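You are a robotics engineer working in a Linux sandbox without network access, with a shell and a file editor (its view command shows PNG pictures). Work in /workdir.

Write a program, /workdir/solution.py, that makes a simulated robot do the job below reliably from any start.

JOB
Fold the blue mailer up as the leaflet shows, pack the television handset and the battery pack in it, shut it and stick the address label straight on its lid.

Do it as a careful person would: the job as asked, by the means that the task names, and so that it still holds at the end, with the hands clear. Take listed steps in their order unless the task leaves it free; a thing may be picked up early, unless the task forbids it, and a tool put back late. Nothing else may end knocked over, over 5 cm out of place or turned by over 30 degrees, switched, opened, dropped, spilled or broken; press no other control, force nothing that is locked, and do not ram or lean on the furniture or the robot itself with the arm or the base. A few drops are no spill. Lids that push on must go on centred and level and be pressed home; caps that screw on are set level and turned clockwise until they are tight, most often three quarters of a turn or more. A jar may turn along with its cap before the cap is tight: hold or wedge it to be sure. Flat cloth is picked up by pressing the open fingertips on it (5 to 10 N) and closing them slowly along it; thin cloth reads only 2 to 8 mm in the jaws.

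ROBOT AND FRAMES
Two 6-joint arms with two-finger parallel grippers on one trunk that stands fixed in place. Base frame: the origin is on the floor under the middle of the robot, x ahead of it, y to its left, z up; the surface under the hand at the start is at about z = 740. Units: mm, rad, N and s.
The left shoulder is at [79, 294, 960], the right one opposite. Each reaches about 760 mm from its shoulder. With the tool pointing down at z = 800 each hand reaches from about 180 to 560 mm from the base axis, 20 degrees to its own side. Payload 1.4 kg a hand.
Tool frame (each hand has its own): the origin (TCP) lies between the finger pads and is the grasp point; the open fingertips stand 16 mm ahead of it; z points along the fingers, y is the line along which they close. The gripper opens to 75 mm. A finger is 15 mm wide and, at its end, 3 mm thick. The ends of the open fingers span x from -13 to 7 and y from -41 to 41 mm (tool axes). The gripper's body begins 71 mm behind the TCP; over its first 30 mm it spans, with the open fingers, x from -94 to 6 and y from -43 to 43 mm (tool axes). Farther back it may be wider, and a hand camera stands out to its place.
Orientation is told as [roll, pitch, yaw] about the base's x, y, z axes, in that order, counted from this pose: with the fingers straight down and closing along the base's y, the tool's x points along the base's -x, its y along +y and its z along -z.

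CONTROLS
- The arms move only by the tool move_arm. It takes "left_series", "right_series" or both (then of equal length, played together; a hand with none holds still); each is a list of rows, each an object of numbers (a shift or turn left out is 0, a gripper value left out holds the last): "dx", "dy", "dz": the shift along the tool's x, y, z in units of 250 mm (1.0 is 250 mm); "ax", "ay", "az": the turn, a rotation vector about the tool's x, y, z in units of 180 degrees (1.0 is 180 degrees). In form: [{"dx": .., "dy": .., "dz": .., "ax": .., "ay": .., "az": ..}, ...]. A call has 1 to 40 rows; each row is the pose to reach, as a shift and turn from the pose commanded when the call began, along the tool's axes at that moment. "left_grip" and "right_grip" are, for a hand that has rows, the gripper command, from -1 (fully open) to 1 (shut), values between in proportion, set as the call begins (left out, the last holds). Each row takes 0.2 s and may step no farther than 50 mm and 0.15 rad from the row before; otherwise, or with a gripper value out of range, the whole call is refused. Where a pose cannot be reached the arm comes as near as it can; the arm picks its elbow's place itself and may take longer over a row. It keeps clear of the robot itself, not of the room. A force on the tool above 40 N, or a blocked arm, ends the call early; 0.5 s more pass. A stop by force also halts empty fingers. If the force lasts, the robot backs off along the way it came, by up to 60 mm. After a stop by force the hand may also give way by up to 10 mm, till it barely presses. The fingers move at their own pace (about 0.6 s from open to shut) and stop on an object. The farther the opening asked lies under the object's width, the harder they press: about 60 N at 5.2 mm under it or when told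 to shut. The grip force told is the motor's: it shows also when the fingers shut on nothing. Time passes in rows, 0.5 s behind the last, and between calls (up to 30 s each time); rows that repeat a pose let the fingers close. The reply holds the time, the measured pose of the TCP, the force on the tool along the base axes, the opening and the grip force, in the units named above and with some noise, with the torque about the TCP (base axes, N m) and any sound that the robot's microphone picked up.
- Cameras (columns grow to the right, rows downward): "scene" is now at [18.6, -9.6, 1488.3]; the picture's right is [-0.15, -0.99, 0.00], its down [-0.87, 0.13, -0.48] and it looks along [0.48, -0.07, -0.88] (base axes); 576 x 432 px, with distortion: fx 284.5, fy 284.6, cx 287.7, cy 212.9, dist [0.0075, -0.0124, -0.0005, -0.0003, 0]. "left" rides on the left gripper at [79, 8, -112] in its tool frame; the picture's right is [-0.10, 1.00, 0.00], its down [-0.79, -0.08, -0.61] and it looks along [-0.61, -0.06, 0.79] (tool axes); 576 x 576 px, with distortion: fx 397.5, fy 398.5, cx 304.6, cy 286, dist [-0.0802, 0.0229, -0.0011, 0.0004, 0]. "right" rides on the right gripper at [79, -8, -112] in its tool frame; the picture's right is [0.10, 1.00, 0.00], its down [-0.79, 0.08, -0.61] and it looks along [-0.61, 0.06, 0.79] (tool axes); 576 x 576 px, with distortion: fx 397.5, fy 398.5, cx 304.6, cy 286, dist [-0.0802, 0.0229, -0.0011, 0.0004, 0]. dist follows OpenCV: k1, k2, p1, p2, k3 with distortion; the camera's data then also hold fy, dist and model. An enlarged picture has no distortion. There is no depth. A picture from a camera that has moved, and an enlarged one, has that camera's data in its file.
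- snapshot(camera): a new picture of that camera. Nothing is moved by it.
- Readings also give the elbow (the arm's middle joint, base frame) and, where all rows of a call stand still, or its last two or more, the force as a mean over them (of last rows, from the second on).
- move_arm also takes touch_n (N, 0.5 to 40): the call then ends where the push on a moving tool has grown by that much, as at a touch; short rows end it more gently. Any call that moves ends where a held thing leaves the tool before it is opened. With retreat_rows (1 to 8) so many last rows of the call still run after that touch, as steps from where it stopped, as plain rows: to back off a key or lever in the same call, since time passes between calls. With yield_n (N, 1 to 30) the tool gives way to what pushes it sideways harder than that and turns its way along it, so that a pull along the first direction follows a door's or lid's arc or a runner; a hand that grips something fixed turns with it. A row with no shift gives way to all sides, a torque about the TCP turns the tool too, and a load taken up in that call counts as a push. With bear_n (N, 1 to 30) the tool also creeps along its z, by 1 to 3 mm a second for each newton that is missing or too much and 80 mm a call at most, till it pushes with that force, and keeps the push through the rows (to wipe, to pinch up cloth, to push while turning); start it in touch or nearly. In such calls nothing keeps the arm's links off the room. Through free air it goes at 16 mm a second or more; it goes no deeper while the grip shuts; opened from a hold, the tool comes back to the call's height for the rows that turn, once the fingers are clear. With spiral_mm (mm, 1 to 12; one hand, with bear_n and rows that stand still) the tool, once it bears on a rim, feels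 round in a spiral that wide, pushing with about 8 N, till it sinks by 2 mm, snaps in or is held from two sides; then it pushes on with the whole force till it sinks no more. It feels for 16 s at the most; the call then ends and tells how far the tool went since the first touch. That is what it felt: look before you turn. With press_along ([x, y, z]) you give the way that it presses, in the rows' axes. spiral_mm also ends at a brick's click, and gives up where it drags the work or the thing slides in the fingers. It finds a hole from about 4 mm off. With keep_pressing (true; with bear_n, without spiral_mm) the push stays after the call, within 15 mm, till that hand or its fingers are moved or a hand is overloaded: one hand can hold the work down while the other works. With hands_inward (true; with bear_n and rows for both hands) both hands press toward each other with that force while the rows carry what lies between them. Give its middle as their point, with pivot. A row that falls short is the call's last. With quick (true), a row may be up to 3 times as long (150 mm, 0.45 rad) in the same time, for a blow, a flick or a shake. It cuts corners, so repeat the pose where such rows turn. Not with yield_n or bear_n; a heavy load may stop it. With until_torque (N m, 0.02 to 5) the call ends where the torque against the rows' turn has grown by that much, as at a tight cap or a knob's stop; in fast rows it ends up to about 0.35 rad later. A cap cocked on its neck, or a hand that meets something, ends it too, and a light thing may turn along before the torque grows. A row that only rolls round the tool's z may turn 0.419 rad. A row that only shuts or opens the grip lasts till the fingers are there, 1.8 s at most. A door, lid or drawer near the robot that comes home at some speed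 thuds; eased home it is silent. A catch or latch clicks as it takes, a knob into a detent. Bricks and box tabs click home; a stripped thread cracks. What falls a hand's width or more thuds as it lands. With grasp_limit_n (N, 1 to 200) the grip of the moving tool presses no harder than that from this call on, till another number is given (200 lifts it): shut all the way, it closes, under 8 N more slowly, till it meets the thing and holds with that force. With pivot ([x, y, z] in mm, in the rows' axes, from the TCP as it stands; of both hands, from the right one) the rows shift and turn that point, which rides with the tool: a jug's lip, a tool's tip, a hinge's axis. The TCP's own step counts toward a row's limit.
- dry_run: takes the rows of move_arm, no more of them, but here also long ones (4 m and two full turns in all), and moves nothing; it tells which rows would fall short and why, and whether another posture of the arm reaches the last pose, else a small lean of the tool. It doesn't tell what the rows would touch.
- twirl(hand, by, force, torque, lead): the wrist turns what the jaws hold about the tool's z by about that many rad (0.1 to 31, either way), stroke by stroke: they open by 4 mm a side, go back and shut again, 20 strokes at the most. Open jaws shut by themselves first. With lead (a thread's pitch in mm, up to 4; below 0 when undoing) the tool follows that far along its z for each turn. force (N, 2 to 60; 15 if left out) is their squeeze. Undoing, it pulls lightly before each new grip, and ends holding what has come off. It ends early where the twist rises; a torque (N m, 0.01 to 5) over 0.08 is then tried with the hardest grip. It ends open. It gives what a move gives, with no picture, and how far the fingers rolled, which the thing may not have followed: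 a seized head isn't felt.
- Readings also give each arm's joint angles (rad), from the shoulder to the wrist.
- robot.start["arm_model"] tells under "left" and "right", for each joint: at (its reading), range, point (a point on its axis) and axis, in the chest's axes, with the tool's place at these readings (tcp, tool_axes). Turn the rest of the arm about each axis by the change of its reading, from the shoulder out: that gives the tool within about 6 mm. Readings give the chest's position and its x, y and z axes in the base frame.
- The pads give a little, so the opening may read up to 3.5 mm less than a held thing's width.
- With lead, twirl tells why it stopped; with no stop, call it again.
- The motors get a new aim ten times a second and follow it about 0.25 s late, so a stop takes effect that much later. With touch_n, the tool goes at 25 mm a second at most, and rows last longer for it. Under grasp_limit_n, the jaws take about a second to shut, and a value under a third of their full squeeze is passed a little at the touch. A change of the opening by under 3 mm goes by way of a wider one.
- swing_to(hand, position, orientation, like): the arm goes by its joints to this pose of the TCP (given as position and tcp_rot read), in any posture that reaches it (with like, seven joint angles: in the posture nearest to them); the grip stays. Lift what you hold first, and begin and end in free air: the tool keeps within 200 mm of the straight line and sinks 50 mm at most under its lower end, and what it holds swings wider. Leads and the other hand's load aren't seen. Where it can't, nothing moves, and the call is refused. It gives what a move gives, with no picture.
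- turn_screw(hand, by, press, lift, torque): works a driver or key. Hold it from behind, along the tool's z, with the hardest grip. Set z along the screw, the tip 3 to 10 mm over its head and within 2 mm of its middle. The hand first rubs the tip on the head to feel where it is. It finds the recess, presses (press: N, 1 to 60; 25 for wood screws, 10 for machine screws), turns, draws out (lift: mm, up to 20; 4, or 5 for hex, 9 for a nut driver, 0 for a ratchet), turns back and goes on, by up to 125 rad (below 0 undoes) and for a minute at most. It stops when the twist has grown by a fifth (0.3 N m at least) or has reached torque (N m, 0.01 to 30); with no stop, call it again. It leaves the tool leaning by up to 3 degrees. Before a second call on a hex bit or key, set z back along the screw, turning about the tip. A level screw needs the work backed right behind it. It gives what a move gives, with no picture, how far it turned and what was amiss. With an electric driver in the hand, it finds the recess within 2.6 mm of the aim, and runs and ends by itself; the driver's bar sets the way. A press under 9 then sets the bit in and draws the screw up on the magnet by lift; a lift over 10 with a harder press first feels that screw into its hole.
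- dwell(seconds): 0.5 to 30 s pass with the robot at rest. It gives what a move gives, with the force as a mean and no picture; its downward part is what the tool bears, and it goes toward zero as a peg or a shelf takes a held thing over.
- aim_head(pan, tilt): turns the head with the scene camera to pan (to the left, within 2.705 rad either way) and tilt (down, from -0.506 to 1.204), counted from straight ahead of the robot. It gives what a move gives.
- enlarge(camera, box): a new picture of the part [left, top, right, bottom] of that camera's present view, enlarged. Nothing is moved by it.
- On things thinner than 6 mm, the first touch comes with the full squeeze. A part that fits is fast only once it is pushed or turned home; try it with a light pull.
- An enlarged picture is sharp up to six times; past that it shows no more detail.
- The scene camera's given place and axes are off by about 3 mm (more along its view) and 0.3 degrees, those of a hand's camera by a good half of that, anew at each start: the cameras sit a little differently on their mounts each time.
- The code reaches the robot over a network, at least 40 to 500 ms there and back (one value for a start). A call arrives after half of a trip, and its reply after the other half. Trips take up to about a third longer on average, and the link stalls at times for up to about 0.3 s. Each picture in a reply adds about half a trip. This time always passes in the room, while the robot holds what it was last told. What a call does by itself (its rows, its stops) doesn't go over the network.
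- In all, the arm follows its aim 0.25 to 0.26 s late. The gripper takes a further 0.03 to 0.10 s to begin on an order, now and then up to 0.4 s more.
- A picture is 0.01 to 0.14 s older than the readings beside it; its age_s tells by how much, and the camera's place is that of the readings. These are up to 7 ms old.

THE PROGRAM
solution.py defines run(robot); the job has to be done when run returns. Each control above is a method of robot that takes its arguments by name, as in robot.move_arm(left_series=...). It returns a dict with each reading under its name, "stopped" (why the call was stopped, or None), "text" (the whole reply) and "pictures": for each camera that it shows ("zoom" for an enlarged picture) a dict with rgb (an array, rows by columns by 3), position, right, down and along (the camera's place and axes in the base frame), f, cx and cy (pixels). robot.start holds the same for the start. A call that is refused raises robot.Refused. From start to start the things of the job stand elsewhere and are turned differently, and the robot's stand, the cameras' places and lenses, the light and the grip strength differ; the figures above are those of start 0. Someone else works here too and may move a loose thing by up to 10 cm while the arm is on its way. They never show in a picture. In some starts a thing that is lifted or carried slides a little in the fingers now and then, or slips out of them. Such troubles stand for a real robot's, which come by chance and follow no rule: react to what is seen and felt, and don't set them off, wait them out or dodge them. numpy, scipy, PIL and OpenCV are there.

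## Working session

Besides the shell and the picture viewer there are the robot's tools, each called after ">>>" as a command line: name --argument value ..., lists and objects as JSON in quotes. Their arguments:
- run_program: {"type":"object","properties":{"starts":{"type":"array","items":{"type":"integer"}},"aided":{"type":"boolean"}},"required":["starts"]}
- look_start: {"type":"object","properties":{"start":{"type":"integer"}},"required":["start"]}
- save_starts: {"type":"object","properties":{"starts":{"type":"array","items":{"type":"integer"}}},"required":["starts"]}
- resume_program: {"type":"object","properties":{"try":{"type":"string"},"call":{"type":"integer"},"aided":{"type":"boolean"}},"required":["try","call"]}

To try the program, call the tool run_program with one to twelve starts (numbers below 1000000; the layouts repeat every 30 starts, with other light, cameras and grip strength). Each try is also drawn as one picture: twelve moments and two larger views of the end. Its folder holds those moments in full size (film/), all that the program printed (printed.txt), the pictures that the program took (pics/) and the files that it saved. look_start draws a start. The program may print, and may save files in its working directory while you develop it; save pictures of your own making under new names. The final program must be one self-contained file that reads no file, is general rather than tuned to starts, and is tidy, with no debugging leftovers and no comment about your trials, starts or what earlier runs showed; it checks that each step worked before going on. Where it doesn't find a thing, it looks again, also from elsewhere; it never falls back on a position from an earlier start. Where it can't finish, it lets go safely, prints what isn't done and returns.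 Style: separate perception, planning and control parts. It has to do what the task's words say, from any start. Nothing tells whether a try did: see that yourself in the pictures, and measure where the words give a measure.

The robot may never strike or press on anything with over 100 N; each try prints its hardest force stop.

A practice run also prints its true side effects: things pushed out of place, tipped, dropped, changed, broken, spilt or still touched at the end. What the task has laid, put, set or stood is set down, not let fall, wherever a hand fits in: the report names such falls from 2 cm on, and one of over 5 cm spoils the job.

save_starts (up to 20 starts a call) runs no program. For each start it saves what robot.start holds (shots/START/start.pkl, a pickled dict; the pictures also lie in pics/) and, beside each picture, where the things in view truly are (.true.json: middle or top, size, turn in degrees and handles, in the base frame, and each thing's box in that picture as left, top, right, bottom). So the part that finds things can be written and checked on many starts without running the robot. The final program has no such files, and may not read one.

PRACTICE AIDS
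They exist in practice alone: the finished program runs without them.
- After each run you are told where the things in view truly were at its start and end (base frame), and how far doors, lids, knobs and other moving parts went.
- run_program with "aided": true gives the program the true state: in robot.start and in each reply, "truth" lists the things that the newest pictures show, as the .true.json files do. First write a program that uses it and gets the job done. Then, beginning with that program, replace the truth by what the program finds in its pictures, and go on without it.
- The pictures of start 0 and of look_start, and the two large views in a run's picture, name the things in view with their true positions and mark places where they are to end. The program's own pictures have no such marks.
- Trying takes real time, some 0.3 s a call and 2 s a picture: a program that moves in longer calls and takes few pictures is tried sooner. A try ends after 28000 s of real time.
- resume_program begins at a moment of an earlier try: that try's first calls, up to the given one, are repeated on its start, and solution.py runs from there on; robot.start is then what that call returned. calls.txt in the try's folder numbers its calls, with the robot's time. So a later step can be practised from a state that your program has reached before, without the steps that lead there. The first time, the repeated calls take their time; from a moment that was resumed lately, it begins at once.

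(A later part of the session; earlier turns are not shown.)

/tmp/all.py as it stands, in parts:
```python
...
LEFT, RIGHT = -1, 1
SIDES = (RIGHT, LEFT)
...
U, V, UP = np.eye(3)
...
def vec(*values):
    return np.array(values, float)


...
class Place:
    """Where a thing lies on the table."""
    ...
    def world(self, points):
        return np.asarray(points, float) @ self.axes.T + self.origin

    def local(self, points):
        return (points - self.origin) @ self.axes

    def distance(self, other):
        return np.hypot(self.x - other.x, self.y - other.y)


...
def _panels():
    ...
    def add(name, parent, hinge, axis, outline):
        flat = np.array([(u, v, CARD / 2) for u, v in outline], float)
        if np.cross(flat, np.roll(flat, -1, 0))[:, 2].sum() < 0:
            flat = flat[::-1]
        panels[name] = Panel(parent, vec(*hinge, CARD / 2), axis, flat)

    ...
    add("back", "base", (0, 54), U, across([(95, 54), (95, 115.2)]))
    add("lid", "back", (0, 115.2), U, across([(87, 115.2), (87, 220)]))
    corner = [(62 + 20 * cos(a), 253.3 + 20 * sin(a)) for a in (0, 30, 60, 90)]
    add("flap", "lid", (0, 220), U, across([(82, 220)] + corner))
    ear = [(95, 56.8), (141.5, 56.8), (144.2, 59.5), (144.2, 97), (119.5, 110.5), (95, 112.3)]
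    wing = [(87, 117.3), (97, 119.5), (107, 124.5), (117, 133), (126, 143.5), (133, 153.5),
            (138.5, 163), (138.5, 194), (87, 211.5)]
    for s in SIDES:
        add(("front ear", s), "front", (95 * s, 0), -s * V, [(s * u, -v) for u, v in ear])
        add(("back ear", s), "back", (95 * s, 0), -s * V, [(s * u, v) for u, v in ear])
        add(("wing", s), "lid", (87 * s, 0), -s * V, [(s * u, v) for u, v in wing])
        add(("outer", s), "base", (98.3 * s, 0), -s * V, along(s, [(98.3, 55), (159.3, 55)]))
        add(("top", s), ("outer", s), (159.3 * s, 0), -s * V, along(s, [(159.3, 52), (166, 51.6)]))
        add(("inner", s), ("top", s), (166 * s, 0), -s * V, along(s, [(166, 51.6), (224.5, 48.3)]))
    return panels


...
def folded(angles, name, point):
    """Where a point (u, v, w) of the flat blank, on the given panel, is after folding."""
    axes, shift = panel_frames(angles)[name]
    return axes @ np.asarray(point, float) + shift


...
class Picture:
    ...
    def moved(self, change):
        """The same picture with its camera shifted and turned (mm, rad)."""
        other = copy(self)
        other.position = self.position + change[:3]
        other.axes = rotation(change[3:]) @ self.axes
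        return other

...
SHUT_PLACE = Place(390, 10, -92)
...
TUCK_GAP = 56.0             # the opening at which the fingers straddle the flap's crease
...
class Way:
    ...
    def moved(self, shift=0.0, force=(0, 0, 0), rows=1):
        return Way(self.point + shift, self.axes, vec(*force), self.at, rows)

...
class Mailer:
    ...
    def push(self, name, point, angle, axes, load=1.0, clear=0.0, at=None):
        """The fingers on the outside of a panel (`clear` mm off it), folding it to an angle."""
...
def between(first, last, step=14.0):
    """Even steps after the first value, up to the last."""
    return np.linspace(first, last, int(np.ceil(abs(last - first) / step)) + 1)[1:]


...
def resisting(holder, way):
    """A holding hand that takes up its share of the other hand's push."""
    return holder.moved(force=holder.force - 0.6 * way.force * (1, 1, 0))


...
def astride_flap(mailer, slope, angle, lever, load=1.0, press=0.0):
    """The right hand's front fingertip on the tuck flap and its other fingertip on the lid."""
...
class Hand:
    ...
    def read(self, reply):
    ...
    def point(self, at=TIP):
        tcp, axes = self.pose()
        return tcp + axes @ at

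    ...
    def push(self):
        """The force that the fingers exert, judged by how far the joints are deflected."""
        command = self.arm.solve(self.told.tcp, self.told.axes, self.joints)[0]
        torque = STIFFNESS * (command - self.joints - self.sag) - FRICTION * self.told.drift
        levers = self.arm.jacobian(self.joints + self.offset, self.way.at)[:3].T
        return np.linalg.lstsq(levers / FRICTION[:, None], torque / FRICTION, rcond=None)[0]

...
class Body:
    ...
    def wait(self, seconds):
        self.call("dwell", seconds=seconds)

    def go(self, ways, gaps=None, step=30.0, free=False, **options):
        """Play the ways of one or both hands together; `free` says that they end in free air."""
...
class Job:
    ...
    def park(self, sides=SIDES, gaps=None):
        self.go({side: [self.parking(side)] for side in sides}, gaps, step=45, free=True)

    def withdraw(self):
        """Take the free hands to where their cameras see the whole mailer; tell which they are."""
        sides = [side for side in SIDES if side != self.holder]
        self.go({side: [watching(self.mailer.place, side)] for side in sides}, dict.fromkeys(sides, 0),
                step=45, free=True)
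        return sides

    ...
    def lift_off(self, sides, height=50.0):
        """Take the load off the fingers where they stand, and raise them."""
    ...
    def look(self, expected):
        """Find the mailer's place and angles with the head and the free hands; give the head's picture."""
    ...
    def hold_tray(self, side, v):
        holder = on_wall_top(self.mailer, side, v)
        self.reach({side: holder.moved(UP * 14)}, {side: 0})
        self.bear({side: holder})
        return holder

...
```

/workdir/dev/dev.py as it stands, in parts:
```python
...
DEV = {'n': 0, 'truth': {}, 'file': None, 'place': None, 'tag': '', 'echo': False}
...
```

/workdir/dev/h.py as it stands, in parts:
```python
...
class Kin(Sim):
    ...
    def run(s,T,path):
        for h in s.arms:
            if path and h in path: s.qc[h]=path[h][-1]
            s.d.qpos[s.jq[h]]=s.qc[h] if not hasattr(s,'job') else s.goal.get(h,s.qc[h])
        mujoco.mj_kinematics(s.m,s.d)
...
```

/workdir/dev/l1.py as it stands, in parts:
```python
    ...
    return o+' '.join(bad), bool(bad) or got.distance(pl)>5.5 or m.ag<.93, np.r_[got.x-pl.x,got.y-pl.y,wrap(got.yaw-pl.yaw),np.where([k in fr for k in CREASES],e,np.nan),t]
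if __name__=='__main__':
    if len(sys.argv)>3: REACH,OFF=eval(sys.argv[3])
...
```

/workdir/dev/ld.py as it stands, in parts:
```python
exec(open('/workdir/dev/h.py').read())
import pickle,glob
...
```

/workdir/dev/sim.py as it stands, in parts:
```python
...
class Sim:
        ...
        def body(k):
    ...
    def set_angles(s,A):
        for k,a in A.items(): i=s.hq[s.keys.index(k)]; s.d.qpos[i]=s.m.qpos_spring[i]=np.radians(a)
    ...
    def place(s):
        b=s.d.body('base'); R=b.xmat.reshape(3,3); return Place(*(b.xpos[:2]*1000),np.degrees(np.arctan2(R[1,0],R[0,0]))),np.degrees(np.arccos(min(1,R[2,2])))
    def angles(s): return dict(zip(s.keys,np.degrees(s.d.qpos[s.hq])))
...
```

```bash
cd /workdir; cat > /tmp/z1.py <<'EOF'
exec(open('/workdir/dev/h.py').read())
import sys
os.chdir('/tmp'); log=lambda *a:0
def setup(L=46,T=61,kf=1.0,kl=1.0,mu=0.7,off=(0,0,0),limit=110):
    sim=Sim(SHUT_PLACE,mu=(mu,.5,.4)); j=Job(sim); j.park(gaps={1:0,-1:0})
    A={'front':83.5,'back':90.5,'lid':L,'flap':T,**{(k,s):a for s in SIDES for k,a in(('front ear',89.5),('back ear',89.5),('outer',89.6),('top',86),('inner',94),('wing',92))}}
    sim.set_angles(A); m=sim.m
    for k in sim.keys:
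        i=sim.keys.index(k)
        if k[0] in('outer','top','inner') or k=='back': m.jnt_range[sim.hj[i]]=np.radians([A[k]-.5,A[k]+.5])
        if k=='front': m.jnt_range[sim.hj[i]]=np.radians([83,92])
        if k[0]=='wing': m.jnt_range[sim.hj[i],1]=3
    m.jnt_range[sim.hj[sim.keys.index('flap')],1]=np.radians(limit)
    sim.hl[sim.keys.index('flap')]*=kf; sim.hl[sim.keys.index('lid')]*=kl
    m.body_mass[m.body('base').id]+=.15
    sim.run(.5,None); j.look(); j.withdraw(); j.look()
    p=j.mailer.place; j.mailer.place=Place(*p.world(vec(*off[:2],0))[:2],p.yaw)
    if off[2]:
        w0=j.mailer.way; j.mailer.way=lambda pt,*a,**k: w0(np.add(pt,UP*off[2]),*a,**k)
    return sim,j
def tip(sim):
    return folded(sim.angles(),'flap',(0,273.3,0))
def state(sim,j):
    a=sim.angles(); P=sim.place()[0]; h=j.hands[RIGHT]; p=P.local(h.point()); f=h.push()@P.axes; t=tip(sim)
    return f"{p[1]:.0f},{p[2]:.0f} P{f[1]:.1f},{f[2]:.1f} L{a['lid']:.0f} T{a['flap']:.0f} tip{t[1]:.0f},{t[2]:.0f}"
def trial(f,**k):
    sim,j=setup(**k); o=[]; DEV['hook']=lambda n:o.append(state(sim,j))
    cross=[]; run=sim.run
    def run2(T,path):
        sim.rec=True; run(T,path)
    sim.run=run2
    try: f(j)
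    except Setback as e: o.append(str(e))
    for _,_,q in sim.frames:
        t=folded(dict(zip(sim.keys,np.degrees(q[sim.hq]))),'flap',(0,273.3,0))
        if t[2]<63: cross.append(t[1]); break
    j.body.wait(1); a=sim.angles(); P=sim.place()[0]
    print(k,' | '.join(o[:2]),f"|| cross {cross and round(cross[0],1)} end L{a['lid']:.0f} T{a['flap']:.0f} moved {P.distance(SHUT_PLACE):.0f}",flush=True); return sim,j
if __name__=='__main__':
    for k in ({},{'kf':1.2},{'kf':1.2,'kl':.85,'L':49},{'mu':1.0},{'kf':.85},{'off':(0,-4,0)},{'off':(0,0,4)},{'off':(0,0,-4)}): trial(Job.tuck_flap,**k)
EOF
time python3 /tmp/z1.py
```

```text
{} -20,93 P2.7,0.0 L55 T101 tip-54,74 | -25,80 P1.6,-3.2 L67 T96 tip-59,52 || cross -55.4 end L91 T88 moved 11
{'kf': 1.2} -21,93 P3.0,-0.4 L55 T98 tip-57,75 | -25,81 P1.7,-3.6 L66 T96 tip-60,55 || cross -57.5 end L93 T86 moved 12
{'kf': 1.2, 'kl': 0.85, 'L': 49} -22,92 P3.1,-0.0 L57 T96 tip-59,73 | -25,81 P1.6,-3.4 L67 T96 tip-59,54 || cross -59.3 end L93 T86 moved 13
{'mu': 1.0} -20,93 P2.7,0.0 L55 T101 tip-54,74 | -24,82 P1.8,-4.2 L65 T97 tip-59,56 || cross -55.3 end L91 T87 moved 12
{'kf': 0.85} -18,93 P2.4,0.1 L54 T104 tip-52,74 | -24,80 P1.4,-3.0 L67 T98 tip-58,52 || cross -53.6 end L86 T91 moved 12
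{'off': (0, -4, 0)} -22,94 P2.4,-0.1 L55 T98 tip-57,75 | -25,81 P1.1,-3.0 L66 T96 tip-59,54 || cross -57.8 end L91 T88 moved 11
{'off': (0, 0, 4)} -19,97 P2.5,0.1 L52 T101 tip-53,80 | -25,83 P1.5,-2.7 L65 T95 tip-60,58 || cross -59.5 end L91 T88 moved 10
{'off': (0, 0, -4)} -20,89 P2.8,-0.1 L58 T101 tip-55,68 | -24,77 P1.7,-3.9 L69 T96 tip-58,48 || cross -54.8 end L91 T87 moved 14
real	0m20.539s
user	0m20.574s
sys	0m0.041s
```

```bash
cd /workdir; cat > /tmp/z2.py <<'EOF'
__name__='x'
exec(open('/tmp/z1.py').read())
def make(load1,stage2,top=110):
  def tuck_flap(self):
        mailer, rest = self.mailer, self.mailer.angles["flap"]
        first = astride_flap(mailer, 140, rest, 36, 0).moved(mailer.place.axes @ vec(0, 8, 18))
        self.go({RIGHT: [first.moved(mailer.place.axes @ vec(70, 0, 30)), first.moved(UP * 28)]},
                {RIGHT: TUCK_GAP}, step=45, free=True)
        holder = self.hold_tray(LEFT, -12)
        ways = [first] + [astride_flap(mailer, 140, angle, np.interp(angle, (60, 100), (36, 43)), np.interp(angle,(80,110),(0.8,load1)), 0.5)
                          for angle in (rest, *between(rest, top, 10))]
        self.go({RIGHT: ways, LEFT: [resisting(holder, way) for way in ways]}, step=8)
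        DEV.get("hook", lambda *_: 0)("pushed")  # DEV
        self.go({RIGHT: [astride_flap(mailer, *way) for way in stage2]}, step=4)
        DEV.get("hook", lambda *_: 0)("tucked")  # DEV
        self.go({RIGHT: [astride_flap(mailer, *way) for way in ((166, 92, 18, 0, 3), (172, 85, 7, 0, 4))]}, step=4)
        self.lift_off([LEFT], 45)
        self.go({RIGHT: [astride_flap(mailer, 180, 80, 0, 0, 12).moved(force=-12 * UP, rows=8)]})
        self.body.wait(1)
        self.lift_off([RIGHT])
  return tuck_flap
VAR={'a':make(1.25,((147,112,42,1.3,1),(154,110,37,1.2,1.5),(160,105,28,0.7,2))),
     'b':make(1.1,((147,118,42,1.1,1),(154,116,37,1.0,1.5),(160,108,28,0.6,2)),118),
     'c':make(1.4,((147,114,40,1.4,1),(154,114,34,1.2,1.5),(160,108,26,0.7,2)),114)}
for n in sys.argv[1:]:
    print(n)
    for k in ({},{'kf':1.3,'kl':.85,'L':49},{'kf':1.3,'kl':.85,'L':49,'off':(0,-5,4)},{'kf':1.3,'kl':.85,'L':49,'off':(0,-5,-4)},{'kf':.8,'off':(0,5,-4)},{'kf':.8,'off':(0,5,4),'limit':170},{'mu':1.0,'L':40},{'mu':.5,'L':54,'T':66,'kf':1.2}): trial(VAR[n],**k)
EOF
(python3 /tmp/z2.py a b > /tmp/o1 & python3 /tmp/z2.py c > /tmp/o2; wait); cat /tmp/o1 /tmp/o2 | tr -d "'"
```

```text
a
{} -15,93 P3.2,-0.0 L54 T108 tip-48,73 | -18,82 P2.1,-3.4 L62 T108 tip-49,59 || cross -48.5 end L85 T92 moved 5
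{kf: 1.3, kl: 0.85, L: 49} -19,92 P3.8,-0.1 L56 T101 tip-54,72 | -24,81 P2.9,-3.7 L66 T98 tip-58,54 || cross -55.1 end L93 T86 moved 7
{kf: 1.3, kl: 0.85, L: 49, off: (0, -5, 4)} -21,97 P3.3,-0.0 L54 T98 tip-57,78 | -25,84 P2.3,-2.8 L64 T95 tip-60,59 || cross -57.8 end L92 T87 moved 1
{kf: 1.3, kl: 0.85, L: 49, off: (0, -5, -4)} -22,89 P3.6,-0.4 L59 T98 tip-58,68 | -25,78 P2.5,-3.9 L68 T96 tip-59,50 || cross -57.5 end L92 T87 moved 2
{kf: 0.8, off: (0, 5, -4)} -15,89 P3.9,-0.5 L59 T110 tip-47,64 | -17,77 P2.7,-3.6 L67 T110 tip-46,50 || cross -47.0 end L73 T96 moved 6
{kf: 0.8, off: (0, 5, 4), limit: 170} -9,98 P3.1,-0.2 L52 T115 tip-42,75 | -16,79 P1.8,-0.8 L64 T112 tip-45,55 || cross -40.9 end L55 T65 moved 4
{mu: 1.0, L: 40} -14,94 P3.1,-0.3 L53 T109 tip-47,75 | -17,82 P2.1,-3.6 L61 T109 tip-48,61 || cross -47.0 end L80 T94 moved 5
{mu: 0.5, L: 54, T: 66, kf: 1.2} -20,92 P3.4,0.3 L62 T98 tip-58,63 | -24,75 P2.0,-0.9 L72 T96 tip-58,42 || cross -56.9 end L90 T88 moved 5
b
{} -14,91 P4.3,-0.6 L54 T110 tip-46,74 | -17,81 P1.8,-3.9 L62 T110 tip-47,59 || cross -47.0 end L83 T93 moved 5
{kf: 1.3, kl: 0.85, L: 49} -15,91 P4.4,-0.4 L55 T107 tip-49,71 | -20,81 P2.1,-4.1 L64 T105 tip-52,56 || cross -50.7 end L93 T86 moved 7
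{kf: 1.3, kl: 0.85, L: 49, off: (0, -5, 4)} -16,95 P3.9,-0.3 L52 T105 tip-51,78 | -24,83 P1.9,-3.1 L64 T98 tip-58,58 || cross -54.9 end L92 T87 moved 1
{kf: 1.3, kl: 0.85, L: 49, off: (0, -5, -4)} -17,89 P4.2,-1.2 L58 T105 tip-51,68 | -21,78 P1.8,-4.4 L67 T104 tip-52,51 || cross -51.5 end L93 T86 moved 6
{kf: 0.8, off: (0, 5, -4)} -15,87 P4.8,-0.6 L59 T110 tip-47,64 | -18,77 P2.2,-4.0 L67 T110 tip-46,50 || cross -47.0 end L73 T96 moved 8
{kf: 0.8, off: (0, 5, 4), limit: 170} -4,96 P3.6,-0.5 L51 T123 tip-34,75 | -15,80 P1.8,-1.9 L63 T113 tip-44,57 || cross -37.0 end L55 T66 moved 4
{mu: 1.0, L: 40} -13,92 P4.4,-0.9 L53 T110 tip-46,75 | -17,82 P2.0,-4.3 L61 T110 tip-47,61 || cross -47.0 end L80 T95 moved 5
{mu: 0.5, L: 54, T: 66, kf: 1.2} -17,90 P4.2,-0.5 L61 T104 tip-53,63 | -24,76 P2.1,-2.5 L71 T96 tip-58,45 || cross -55.2 end L90 T88 moved 6
c
{} -14,92 P4.4,-0.6 L54 T110 tip-46,73 | -16,83 P2.5,-4.7 L60 T110 tip-47,62 || cross -47.0 end L83 T93 moved 5
{kf: 1.3, kl: 0.85, L: 49} -15,92 P4.5,-0.4 L56 T108 tip-49,71 | -18,82 P2.6,-4.4 L63 T107 tip-50,58 || cross -50.7 end L93 T86 moved 7
{kf: 1.3, kl: 0.85, L: 49, off: (0, -5, 4)} -16,96 P4.0,-0.3 L52 T105 tip-51,78 | -20,86 P2.2,-3.8 L60 T103 tip-53,64 || cross -57.9 end L92 T87 moved 1
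{kf: 1.3, kl: 0.85, L: 49, off: (0, -5, -4)} -18,88 P4.2,-0.3 L58 T106 tip-51,67 | -20,81 P2.5,-5.6 L64 T105 tip-52,56 || cross -50.9 end L93 T86 moved 6
{kf: 0.8, off: (0, 5, -4)} -15,88 P4.9,-0.5 L59 T110 tip-47,64 | -17,79 P2.9,-4.7 L65 T110 tip-47,53 || cross -47.0 end L70 T96 moved 8
{kf: 0.8, off: (0, 5, 4), limit: 170} -4,97 P3.6,-0.5 L51 T124 tip-34,75 | -12,80 P2.0,-1.2 L62 T117 tip-40,58 || cross -36.7 end L55 T67 moved 10
{mu: 1.0, L: 40} -14,93 P4.5,-0.8 L53 T110 tip-46,75 | -16,84 P2.7,-5.0 L59 T110 tip-47,64 || cross -50.1 end L79 T95 moved 5
{mu: 0.5, L: 54, T: 66, kf: 1.2} -18,91 P4.3,-0.4 L61 T103 tip-54,62 | -23,77 P2.4,-2.5 L71 T98 tip-56,45 || cross -58.4 end L90 T88 moved 6
```

```bash
cd /workdir; python3 - <<'EOF'
s=open('/tmp/z2.py').read()
s=s.replace('def make(load1,stage2,top=110):','def make(load1,stage2,top=110,stage3=((166, 92, 18, 0, 3), (172, 85, 7, 0, 4)),last=(180,80,0)):')
s=s.replace('for way in ((166, 92, 18, 0, 3), (172, 85, 7, 0, 4))]','for way in stage3]').replace('astride_flap(mailer, 180, 80, 0, 0, 12)','astride_flap(mailer, *last, 0, 12)')
s=s.replace("for n in sys.argv","""S3=((165,72,17,0,2.5),(172,25,12,0,4)); LA=(180,-30,13)
VAR|={'d':make(1.1,((147,118,42,1.1,1),(154,116,37,1.0,1.5),(160,108,28,0.6,2)),118,S3,LA),
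 'e':make(1.05,((147,116,42,1.05,1),(154,114,36,0.9,1.5),(160,104,27,0.4,2)),116,S3,LA),
 'f':make(1.05,((147,116,42,1.05,1),(154,114,36,0.9,1.5),(160,104,27,0.4,2)),116),
 'g':make(1.1,((147,118,40,1.1,1),(154,118,33,1.0,1.5),(161,112,24,0.6,2)),118,((165,72,15,0,2.5),(172,25,12,0,4)),LA)}
for n in sys.argv""")
open('/tmp/z2.py','w').write(s)
EOF
(python3 /tmp/z2.py d e > /tmp/o1 & python3 /tmp/z2.py f g > /tmp/o2; wait); cat /tmp/o1 /tmp/o2 | tr -d "'" | sed 's/}.*| \([-0-9,]* P[-0-9.,]*\).*||/} \1/'
```

```text
d
{} -17,81 P1.8,-3.9 cross -47.0 end L83 T93 moved 3
{kf: 1.3, kl: 0.85, L: 49} -20,81 P2.1,-4.1 cross -50.7 end L93 T86 moved 3
{kf: 1.3, kl: 0.85, L: 49, off: (0, -5, 4)} -24,83 P1.9,-3.1 cross -54.9 end L93 T86 moved 1
{kf: 1.3, kl: 0.85, L: 49, off: (0, -5, -4)} -21,78 P1.8,-4.4 cross -51.5 end L93 T86 moved 2
{kf: 0.8, off: (0, 5, -4)} -18,77 P2.2,-4.0 cross -47.0 end L73 T96 moved 7
{kf: 0.8, off: (0, 5, 4), limit: 170} -15,80 P1.8,-1.9 cross -37.0 end L55 T67 moved 3
{mu: 1.0, L: 40} -17,82 P2.0,-4.3 cross -47.0 end L79 T95 moved 4
{mu: 0.5, L: 54, T: 66, kf: 1.2} -24,76 P2.1,-2.5 cross -55.2 end L90 T88 moved 3
e
{} -18,82 P0.6,-4.1 cross -48.0 end L84 T92 moved 3
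{kf: 1.3, kl: 0.85, L: 49} -23,81 P1.2,-4.1 cross -53.1 end L93 T86 moved 3
{kf: 1.3, kl: 0.85, L: 49, off: (0, -5, 4)} -25,84 P0.8,-3.1 cross -60.1 end L93 T86 moved 2
{kf: 1.3, kl: 0.85, L: 49, off: (0, -5, -4)} -24,78 P0.8,-4.2 cross -54.6 end L93 T86 moved 2
{kf: 0.8, off: (0, 5, -4)} -18,78 P1.2,-4.3 cross -47.0 end L73 T96 moved 5
{kf: 0.8, off: (0, 5, 4), limit: 170} -17,82 P0.9,-2.6 cross -40.3 end L65 T96 moved 4
{mu: 1.0, L: 40} -18,83 P0.8,-4.3 cross -47.0 end L79 T95 moved 3
{mu: 0.5, L: 54, T: 66, kf: 1.2} -24,77 P0.9,-2.3 cross -54.7 end L90 T88 moved 3
f
{} -18,82 P0.6,-4.1 cross -48.0 end L84 T92 moved 5
{kf: 1.3, kl: 0.85, L: 49} -23,81 P1.2,-4.1 cross -53.1 end L93 T86 moved 7
{kf: 1.3, kl: 0.85, L: 49, off: (0, -5, 4)} -25,84 P0.8,-3.1 cross -60.1 end L92 T87 moved 1
{kf: 1.3, kl: 0.85, L: 49, off: (0, -5, -4)} -24,78 P0.8,-4.2 cross -54.6 end L93 T86 moved 7
{kf: 0.8, off: (0, 5, -4)} -18,78 P1.2,-4.3 cross -47.0 end L73 T96 moved 7
{kf: 0.8, off: (0, 5, 4), limit: 170} -17,82 P0.9,-2.6 cross -40.3 end L65 T95 moved 5
{mu: 1.0, L: 40} -18,83 P0.8,-4.3 cross -47.0 end L80 T95 moved 5
{mu: 0.5, L: 54, T: 66, kf: 1.2} -24,77 P0.9,-2.3 cross -54.7 end L90 T88 moved 5
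g
{} -16,85 P2.8,-4.9 cross -47.6 end L83 T93 moved 3
{kf: 1.3, kl: 0.85, L: 49} -18,84 P3.0,-4.8 cross -49.7 end L93 T86 moved 2
{kf: 1.3, kl: 0.85, L: 49, off: (0, -5, 4)} -21,86 P2.8,-3.9 cross -58.1 end L93 T86 moved 1
{kf: 1.3, kl: 0.85, L: 49, off: (0, -5, -4)} -20,82 P2.8,-5.3 cross -51.4 end L93 T86 moved 1
{kf: 0.8, off: (0, 5, -4)} -17,81 P3.2,-5.1 cross -47.0 end L73 T96 moved 7
{kf: 0.8, off: (0, 5, 4), limit: 170} -11,81 P2.3,-1.6 cross -36.6 end L54 T68 moved 2
{mu: 1.0, L: 40} -16,86 P3.0,-5.3 cross -53.2 end L79 T95 moved 3
{mu: 0.5, L: 54, T: 66, kf: 1.2} -21,79 P2.7,-3.1 cross -55.2 end L90 T88 moved 3
```

```bash
cd /workdir; ls; wc src/*.py; cat src/g_pack.py
```

```text
bak
dev
pics
runs
shots
solution.py
src
start0
   207    988   7408 src/a_geometry.py
   278   1580  13671 src/b_perception.py
   152    894   7283 src/b_things.py
   237   1515  12626 src/b_tray.py
   476   3430  23714 src/c_planning.py
   266   1369  12444 src/d_control.py
   179   1000   8811 src/e_job.py
   252   1472  13562 src/f_walls.py
   212   1214  11618 src/g_pack.py
    62    334   3261 src/h_label.py
   208   1047  10288 src/i_run.py
  2529  14843 124686 total

    # ---- packing ----

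    def choose_grasp(self, place, across, pitches):
        hand = self.hands[LEFT]
        return next((grasp for grasp in grasps(place, across, pitches)
                     if hand.slack(on_thing(place.origin, grasp)) > 6), None)

    def take(self, thing, place, across, pitches):
        """Go down to a thing, looking on the way, and grip it; tell its place and the grasp."""
        heights = [115, 42]
        for _ in range(6):
            grasp = self.choose_grasp(place, across, pitches)
            if grasp is None:
                raise Setback(f"the {thing.name} is out of reach")
            way = on_thing(place.origin, grasp)
            if not heights:
                break
            self.go({LEFT: [self.overhead(LEFT, way, heights[0])]}, {LEFT: OPEN}, step=45, free=True)
            seen = self.locate_closely(thing, place)
            if seen is None:
                raise Setback(f"the {thing.name} is no longer where it was")
            heights = heights[1:] if seen.distance(place) < 30 else [115, 42]
            place = seen
        else:
            raise Setback(f"the {thing.name} does not lie still")
        self.go({LEFT: [way.moved(UP * 24), way.moved(rows=3)]}, {LEFT: min(grasp.width + 24, OPEN)})
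        self.go({LEFT: [way.moved(rows=5)]}, {LEFT: 0}, grasp_limit_n=40)
        if abs(self.hands[LEFT].gap + 1.5 - grasp.width) > 4.5:
            self.let_go(OPEN)
            raise Setback(f"the fingers missed the {thing.name}")
        self.carried = thing, grasp
        return place, grasp

    def let_go(self, gap):
        way, self.carried = self.hands[LEFT].way, None
        self.go({LEFT: [way.moved(rows=3)]}, {LEFT: min(gap, OPEN)}, grasp_limit_n=200)
        self.go({LEFT: [way.moved(-85 * way.axes @ UP)]})

    def stow(self, thing, place):
        """Lay a thing aside, within easy reach and out of the mailer's way."""
        place, grasp = self.take(thing, place, WIDTHS[thing], (0, 14, -14, 28, -26, 42, 54))
        self.lay_aside(place.world(UP * 42))

    def lay_aside(self, start):
        thing, grasp = self.carried
        others = {other: place for other, place in self.things.items()
                  if other not in self.packed | {thing, LABEL}}
        spot = free_spot(thing, others,
                         lambda point: self.hands[LEFT].slack(on_thing(point, grasp._replace(camera=180))) > 3)
        ways = carrying([start, vec(*spot, TABLE + 42)], grasp, 180)
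        down = ways[-1].moved(-UP * 42)
        self.go({LEFT: ways + [down.moved(UP * 6), down.moved(force=-3 * UP, rows=3)]}, step=35)
        self.let_go(grasp.width + 14)
        self.things[thing] = Place(*spot, 180 + 90 * (grasp.width == thing.length))

    def pack(self, thing, place):
        """The handset goes along the back wall and the battery pack in front of it."""
        mailer = self.mailer
        across, pitch, camera, first, last, roll = PACKING[thing]
        place, grasp = self.take(thing, place, across, (pitch,))
        points = [place.world(UP * 25), mailer.place.world((-150, first, 78)),
                  mailer.place.world((0, first, 78))]
        if mailer.place.local(place.origin)[1] > 30:
            points.insert(1, mailer.place.world((-230, 0, 45)))
        ways = carrying(points, grasp, (mailer.place.yaw + camera) % 360)
        lean = turn(mailer.place.axes @ U, roll)
        above = replace(ways[-1], axes=lean @ ways[-1].axes)
        floor = UP * (CARD + thing.width / 2 * sin(roll) - 78)
        ahead = mailer.place.axes @ V * (last - first)
        self.go({LEFT: ways + [above.moved(rows=3)]}, step=35)
        self.go({LEFT: [above.moved(floor + UP * 26), above.moved(floor + UP * 24 + ahead, rows=3),
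                        above.moved(floor + UP * 4 + ahead), above.moved(floor + ahead, -3 * UP, 3)]}, step=15)
        if thing is BATTERY:
            back = mailer.place.axes @ V
            self.go({LEFT: [self.hands[LEFT].way.moved(back * FLAP_ROOM, back * 1.2 - UP * 0.5, 6)]}, step=4)
            self.go({LEFT: [replace(self.hands[LEFT].way, point=self.hands[LEFT].point(above.at)).moved(force=-UP)]})
        self.let_go(grasp.width + 9)

    # ---- the lid ----

    def grip_tray(self, side):
        mailer = self.mailer
        self.reach({side: on_side_wall(mailer, side, 80)}, {side: 44})
        self.go({side: [on_side_wall(mailer, side)]}, step=15)
        self.go({side: [on_side_wall(mailer, side).moved(rows=5)]}, {side: 0}, grasp_limit_n=40)
        if not 4 < self.hands[side].gap < 12:
            raise Setback("the fingers missed the tray's wall")
        self.holder = side

    def slide_tray(self, goal):
        place, side = self.mailer.place, self.holder
        start = vec(place.x, place.y, place.yaw)
        change = vec(goal.x - place.x, goal.y - place.y, wrap(goal.yaw - place.yaw))
        self.go({side: [on_side_wall(Mailer(Place(*start + change * share), {}), side).moved(force=-2 * UP)
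                        for share in (0, 0.25, 0.5, 0.75, 1)]}, step=20)
        self.mailer.place = goal
        DEV["place"] = goal  # DEV

    def release_tray(self):
        side, self.holder = self.holder, None
        self.go({side: [self.hands[side].way.moved(rows=3)]}, {side: 26}, grasp_limit_n=200)
        self.lift_off([side], 55)

    def bring_tray(self, goal, holder=None):
        """Slide the tray to a place, by a given hand that goes on holding it or else by either."""
        def ease(side):
            return (side in self.locked, min(self.hands[side].slack(on_side_wall(Mailer(place, {}), side, 80))
                                             for place in (self.mailer.place, goal)))

        if holder is not None and self.holder != holder and (self.holder or ease(holder)[1] < 6):
            return self.bring_tray(SHUT_PLACE)
        if self.holder is None:
            self.grip_tray(holder or max(SIDES, key=ease))
        self.slide_tray(goal)
        if holder is None:
            self.release_tray()

    def fold_flap(self):
        mailer, rest = self.mailer, self.mailer.angles["flap"]
        grip = on_flap(mailer, rest, 0)
        self.go({RIGHT: [grip.moved(-70 * grip.axes @ UP)]}, {RIGHT: 36}, step=45, free=True)
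        self.go({RIGHT: [grip]}, step=15)
        self.go({RIGHT: [grip.moved(rows=5)]}, {RIGHT: 0}, grasp_limit_n=25)
        self.go({RIGHT: [on_flap(mailer, angle) for angle in between(rest, FLAP_FOLD)]})
        self.body.wait(10)
        self.go({RIGHT: [on_flap(mailer, 90, 0.7), on_flap(mailer, 66, 0)]})
        self.go({}, {RIGHT: 18}, grasp_limit_n=200)
        free = self.hands[RIGHT].way
        self.go({RIGHT: [free.moved(-70 * free.axes @ UP)]}, free=True)

    def fold_wing(self, side):
        """Take a wing in the fingers and turn it past upright."""
        mailer, rest = self.mailer, self.mailer.angles["wing", side]
        grip = on_raised_wing(mailer, side, max(rest, 28))
        astride = grip.moved((on_raised_wing(mailer, side, rest).point - grip.point) * 1.5)
        self.go({side: [astride.moved(-55 * grip.axes @ UP)]}, {side: 46}, step=45, free=True)
        self.go({side: [astride]}, step=15)
        self.go({side: [grip.moved(rows=5)]}, {side: 0}, grasp_limit_n=25)
        self.go({side: [on_raised_wing(mailer, side, angle) for angle in between(max(rest, 28), WING_FOLD)]})
        self.body.wait(4)
        self.go({side: [on_raised_wing(mailer, side, angle) for angle in between(WING_FOLD, 58)]})
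        self.go({}, {side: 18}, grasp_limit_n=200)
        free = self.hands[side].way
        self.go({side: [free.moved(-70 * free.axes @ UP)]}, free=True)

    def flatten_wing(self, side):
        """Push a wing over with one finger, and squeeze it onto the lid with both."""
        mailer, name, holder = self.mailer, ("wing", side), self.hands[-side].way
        lever, rest = 33, mailer.angles[name]
        ways = [astride_lid(mailer, side, -lever * cos(angle), lever * sin(angle), 54,
                            0.6 * crease_moment(name, angle, rest) / lever)
                for angle in (rest, *between(rest, 100))]
        before = ways[0].moved(mailer.place.axes @ U * side * 22)
        outside = before.moved(-55 * before.axes @ UP)
        self.go({side: [outside]}, {side: 54}, step=45, free=True)
        self.go({side: [before] + ways, -side: [holder] + [resisting(holder, way) for way in ways]}, step=15)
        ways = [astride_lid(mailer, side, ahead, 33, 38, push) for ahead, push in ((14, 2), (32, 1.3))]
        self.body.insist({side: ways, -side: [resisting(holder, way) for way in ways]}, {side: 38}, step=15)
        self.body.insist({side: [astride_lid(mailer, side, 28, 1, 0).moved(rows=12)], -side: [holder]},
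                         {side: FLAT_GAP})
        self.body.insist({side: [astride_lid(mailer, side, 10, 36, 50), before, outside]}, {side: 54})

    def hold_tray(self, side, v):
        holder = on_wall_top(self.mailer, side, v)
        self.reach({side: holder.moved(UP * 14)}, {side: 0})
        self.bear({side: holder})
        return holder

    def crease_lid(self):
        """Bring the lid down with its wings inside and its flap outside, so that it stays low."""
        mailer, spot = self.mailer, (-18, 188)
        slope = mailer.angles["back"] + mailer.angles["lid"]
        start = on_lid(mailer, slope, spot, 0, 30)
        self.go({LEFT: [start.moved(mailer.place.axes @ U * -80)]}, {LEFT: 0}, step=45, free=True)
        self.hold_tray(RIGHT, 2)
        self.go({LEFT: [start] + [on_lid(mailer, a, spot) for a in between(slope, 171)]}, step=15)
        DEV.get("hook", lambda *_: 0)("over")  # DEV
        self.body.wait(12)
        clear = on_lid(mailer, 118, spot, 0, 6)
        self.go({LEFT: [on_lid(mailer, 150, spot, 0.4), on_lid(mailer, 130, spot, 0), clear,
                        clear.moved(-70 * clear.axes @ UP)]}, step=20)
        self.lift_off([RIGHT], 15)

    def tuck_flap(self):
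        """One hand guides the flap in behind the front wall, the other holds and then presses."""
        mailer, rest = self.mailer, self.mailer.angles["flap"]
        first = astride_flap(mailer, 140, rest, 36, 0).moved(mailer.place.axes @ vec(0, 8, 18))
        self.go({RIGHT: [first.moved(mailer.place.axes @ vec(70, 0, 30)), first.moved(UP * 28)]},
                {RIGHT: TUCK_GAP}, step=45, free=True)
        holder = self.hold_tray(LEFT, -12)
        ways = [first] + [astride_flap(mailer, 140, angle, np.interp(angle, (60, 100), (36, 43)), 0.8, 0.5)
                          for angle in (rest, *between(rest, 110, 10))]
        self.go({RIGHT: ways, LEFT: [resisting(holder, way) for way in ways]}, step=8)
        DEV.get("hook", lambda *_: 0)("pushed")  # DEV
        self.go({RIGHT: [astride_flap(mailer, *way) for way in
                         ((147, 112, 42, 0.8, 1), (154, 110, 37, 0.7, 1.5), (160, 103, 28, 0.4, 2))]}, step=4)
        DEV.get("hook", lambda *_: 0)("tucked")  # DEV
        self.go({RIGHT: [astride_flap(mailer, *way) for way in ((166, 92, 18, 0, 3), (172, 85, 7, 0, 4))]}, step=4)
        self.lift_off([LEFT], 45)
        self.go({RIGHT: [astride_flap(mailer, 180, 80, 0, 0, 12).moved(force=-12 * UP, rows=8)]})
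        DEV.get("hook", lambda *_: 0)("shut")  # DEV
        self.body.wait(10)
        self.lift_off([RIGHT])

    def press_lid(self):
        """Press the front of a lid that stands ajar home."""
        way = astride_flap(self.mailer, 180, 80, 0, 0).moved(self.mailer.place.axes @ V * 10)
        self.reach({RIGHT: way.moved(UP * 30)}, {RIGHT: 0})
        self.bear({RIGHT: way}, 24)
        self.body.wait(6)
        self.lift_off([RIGHT])
```

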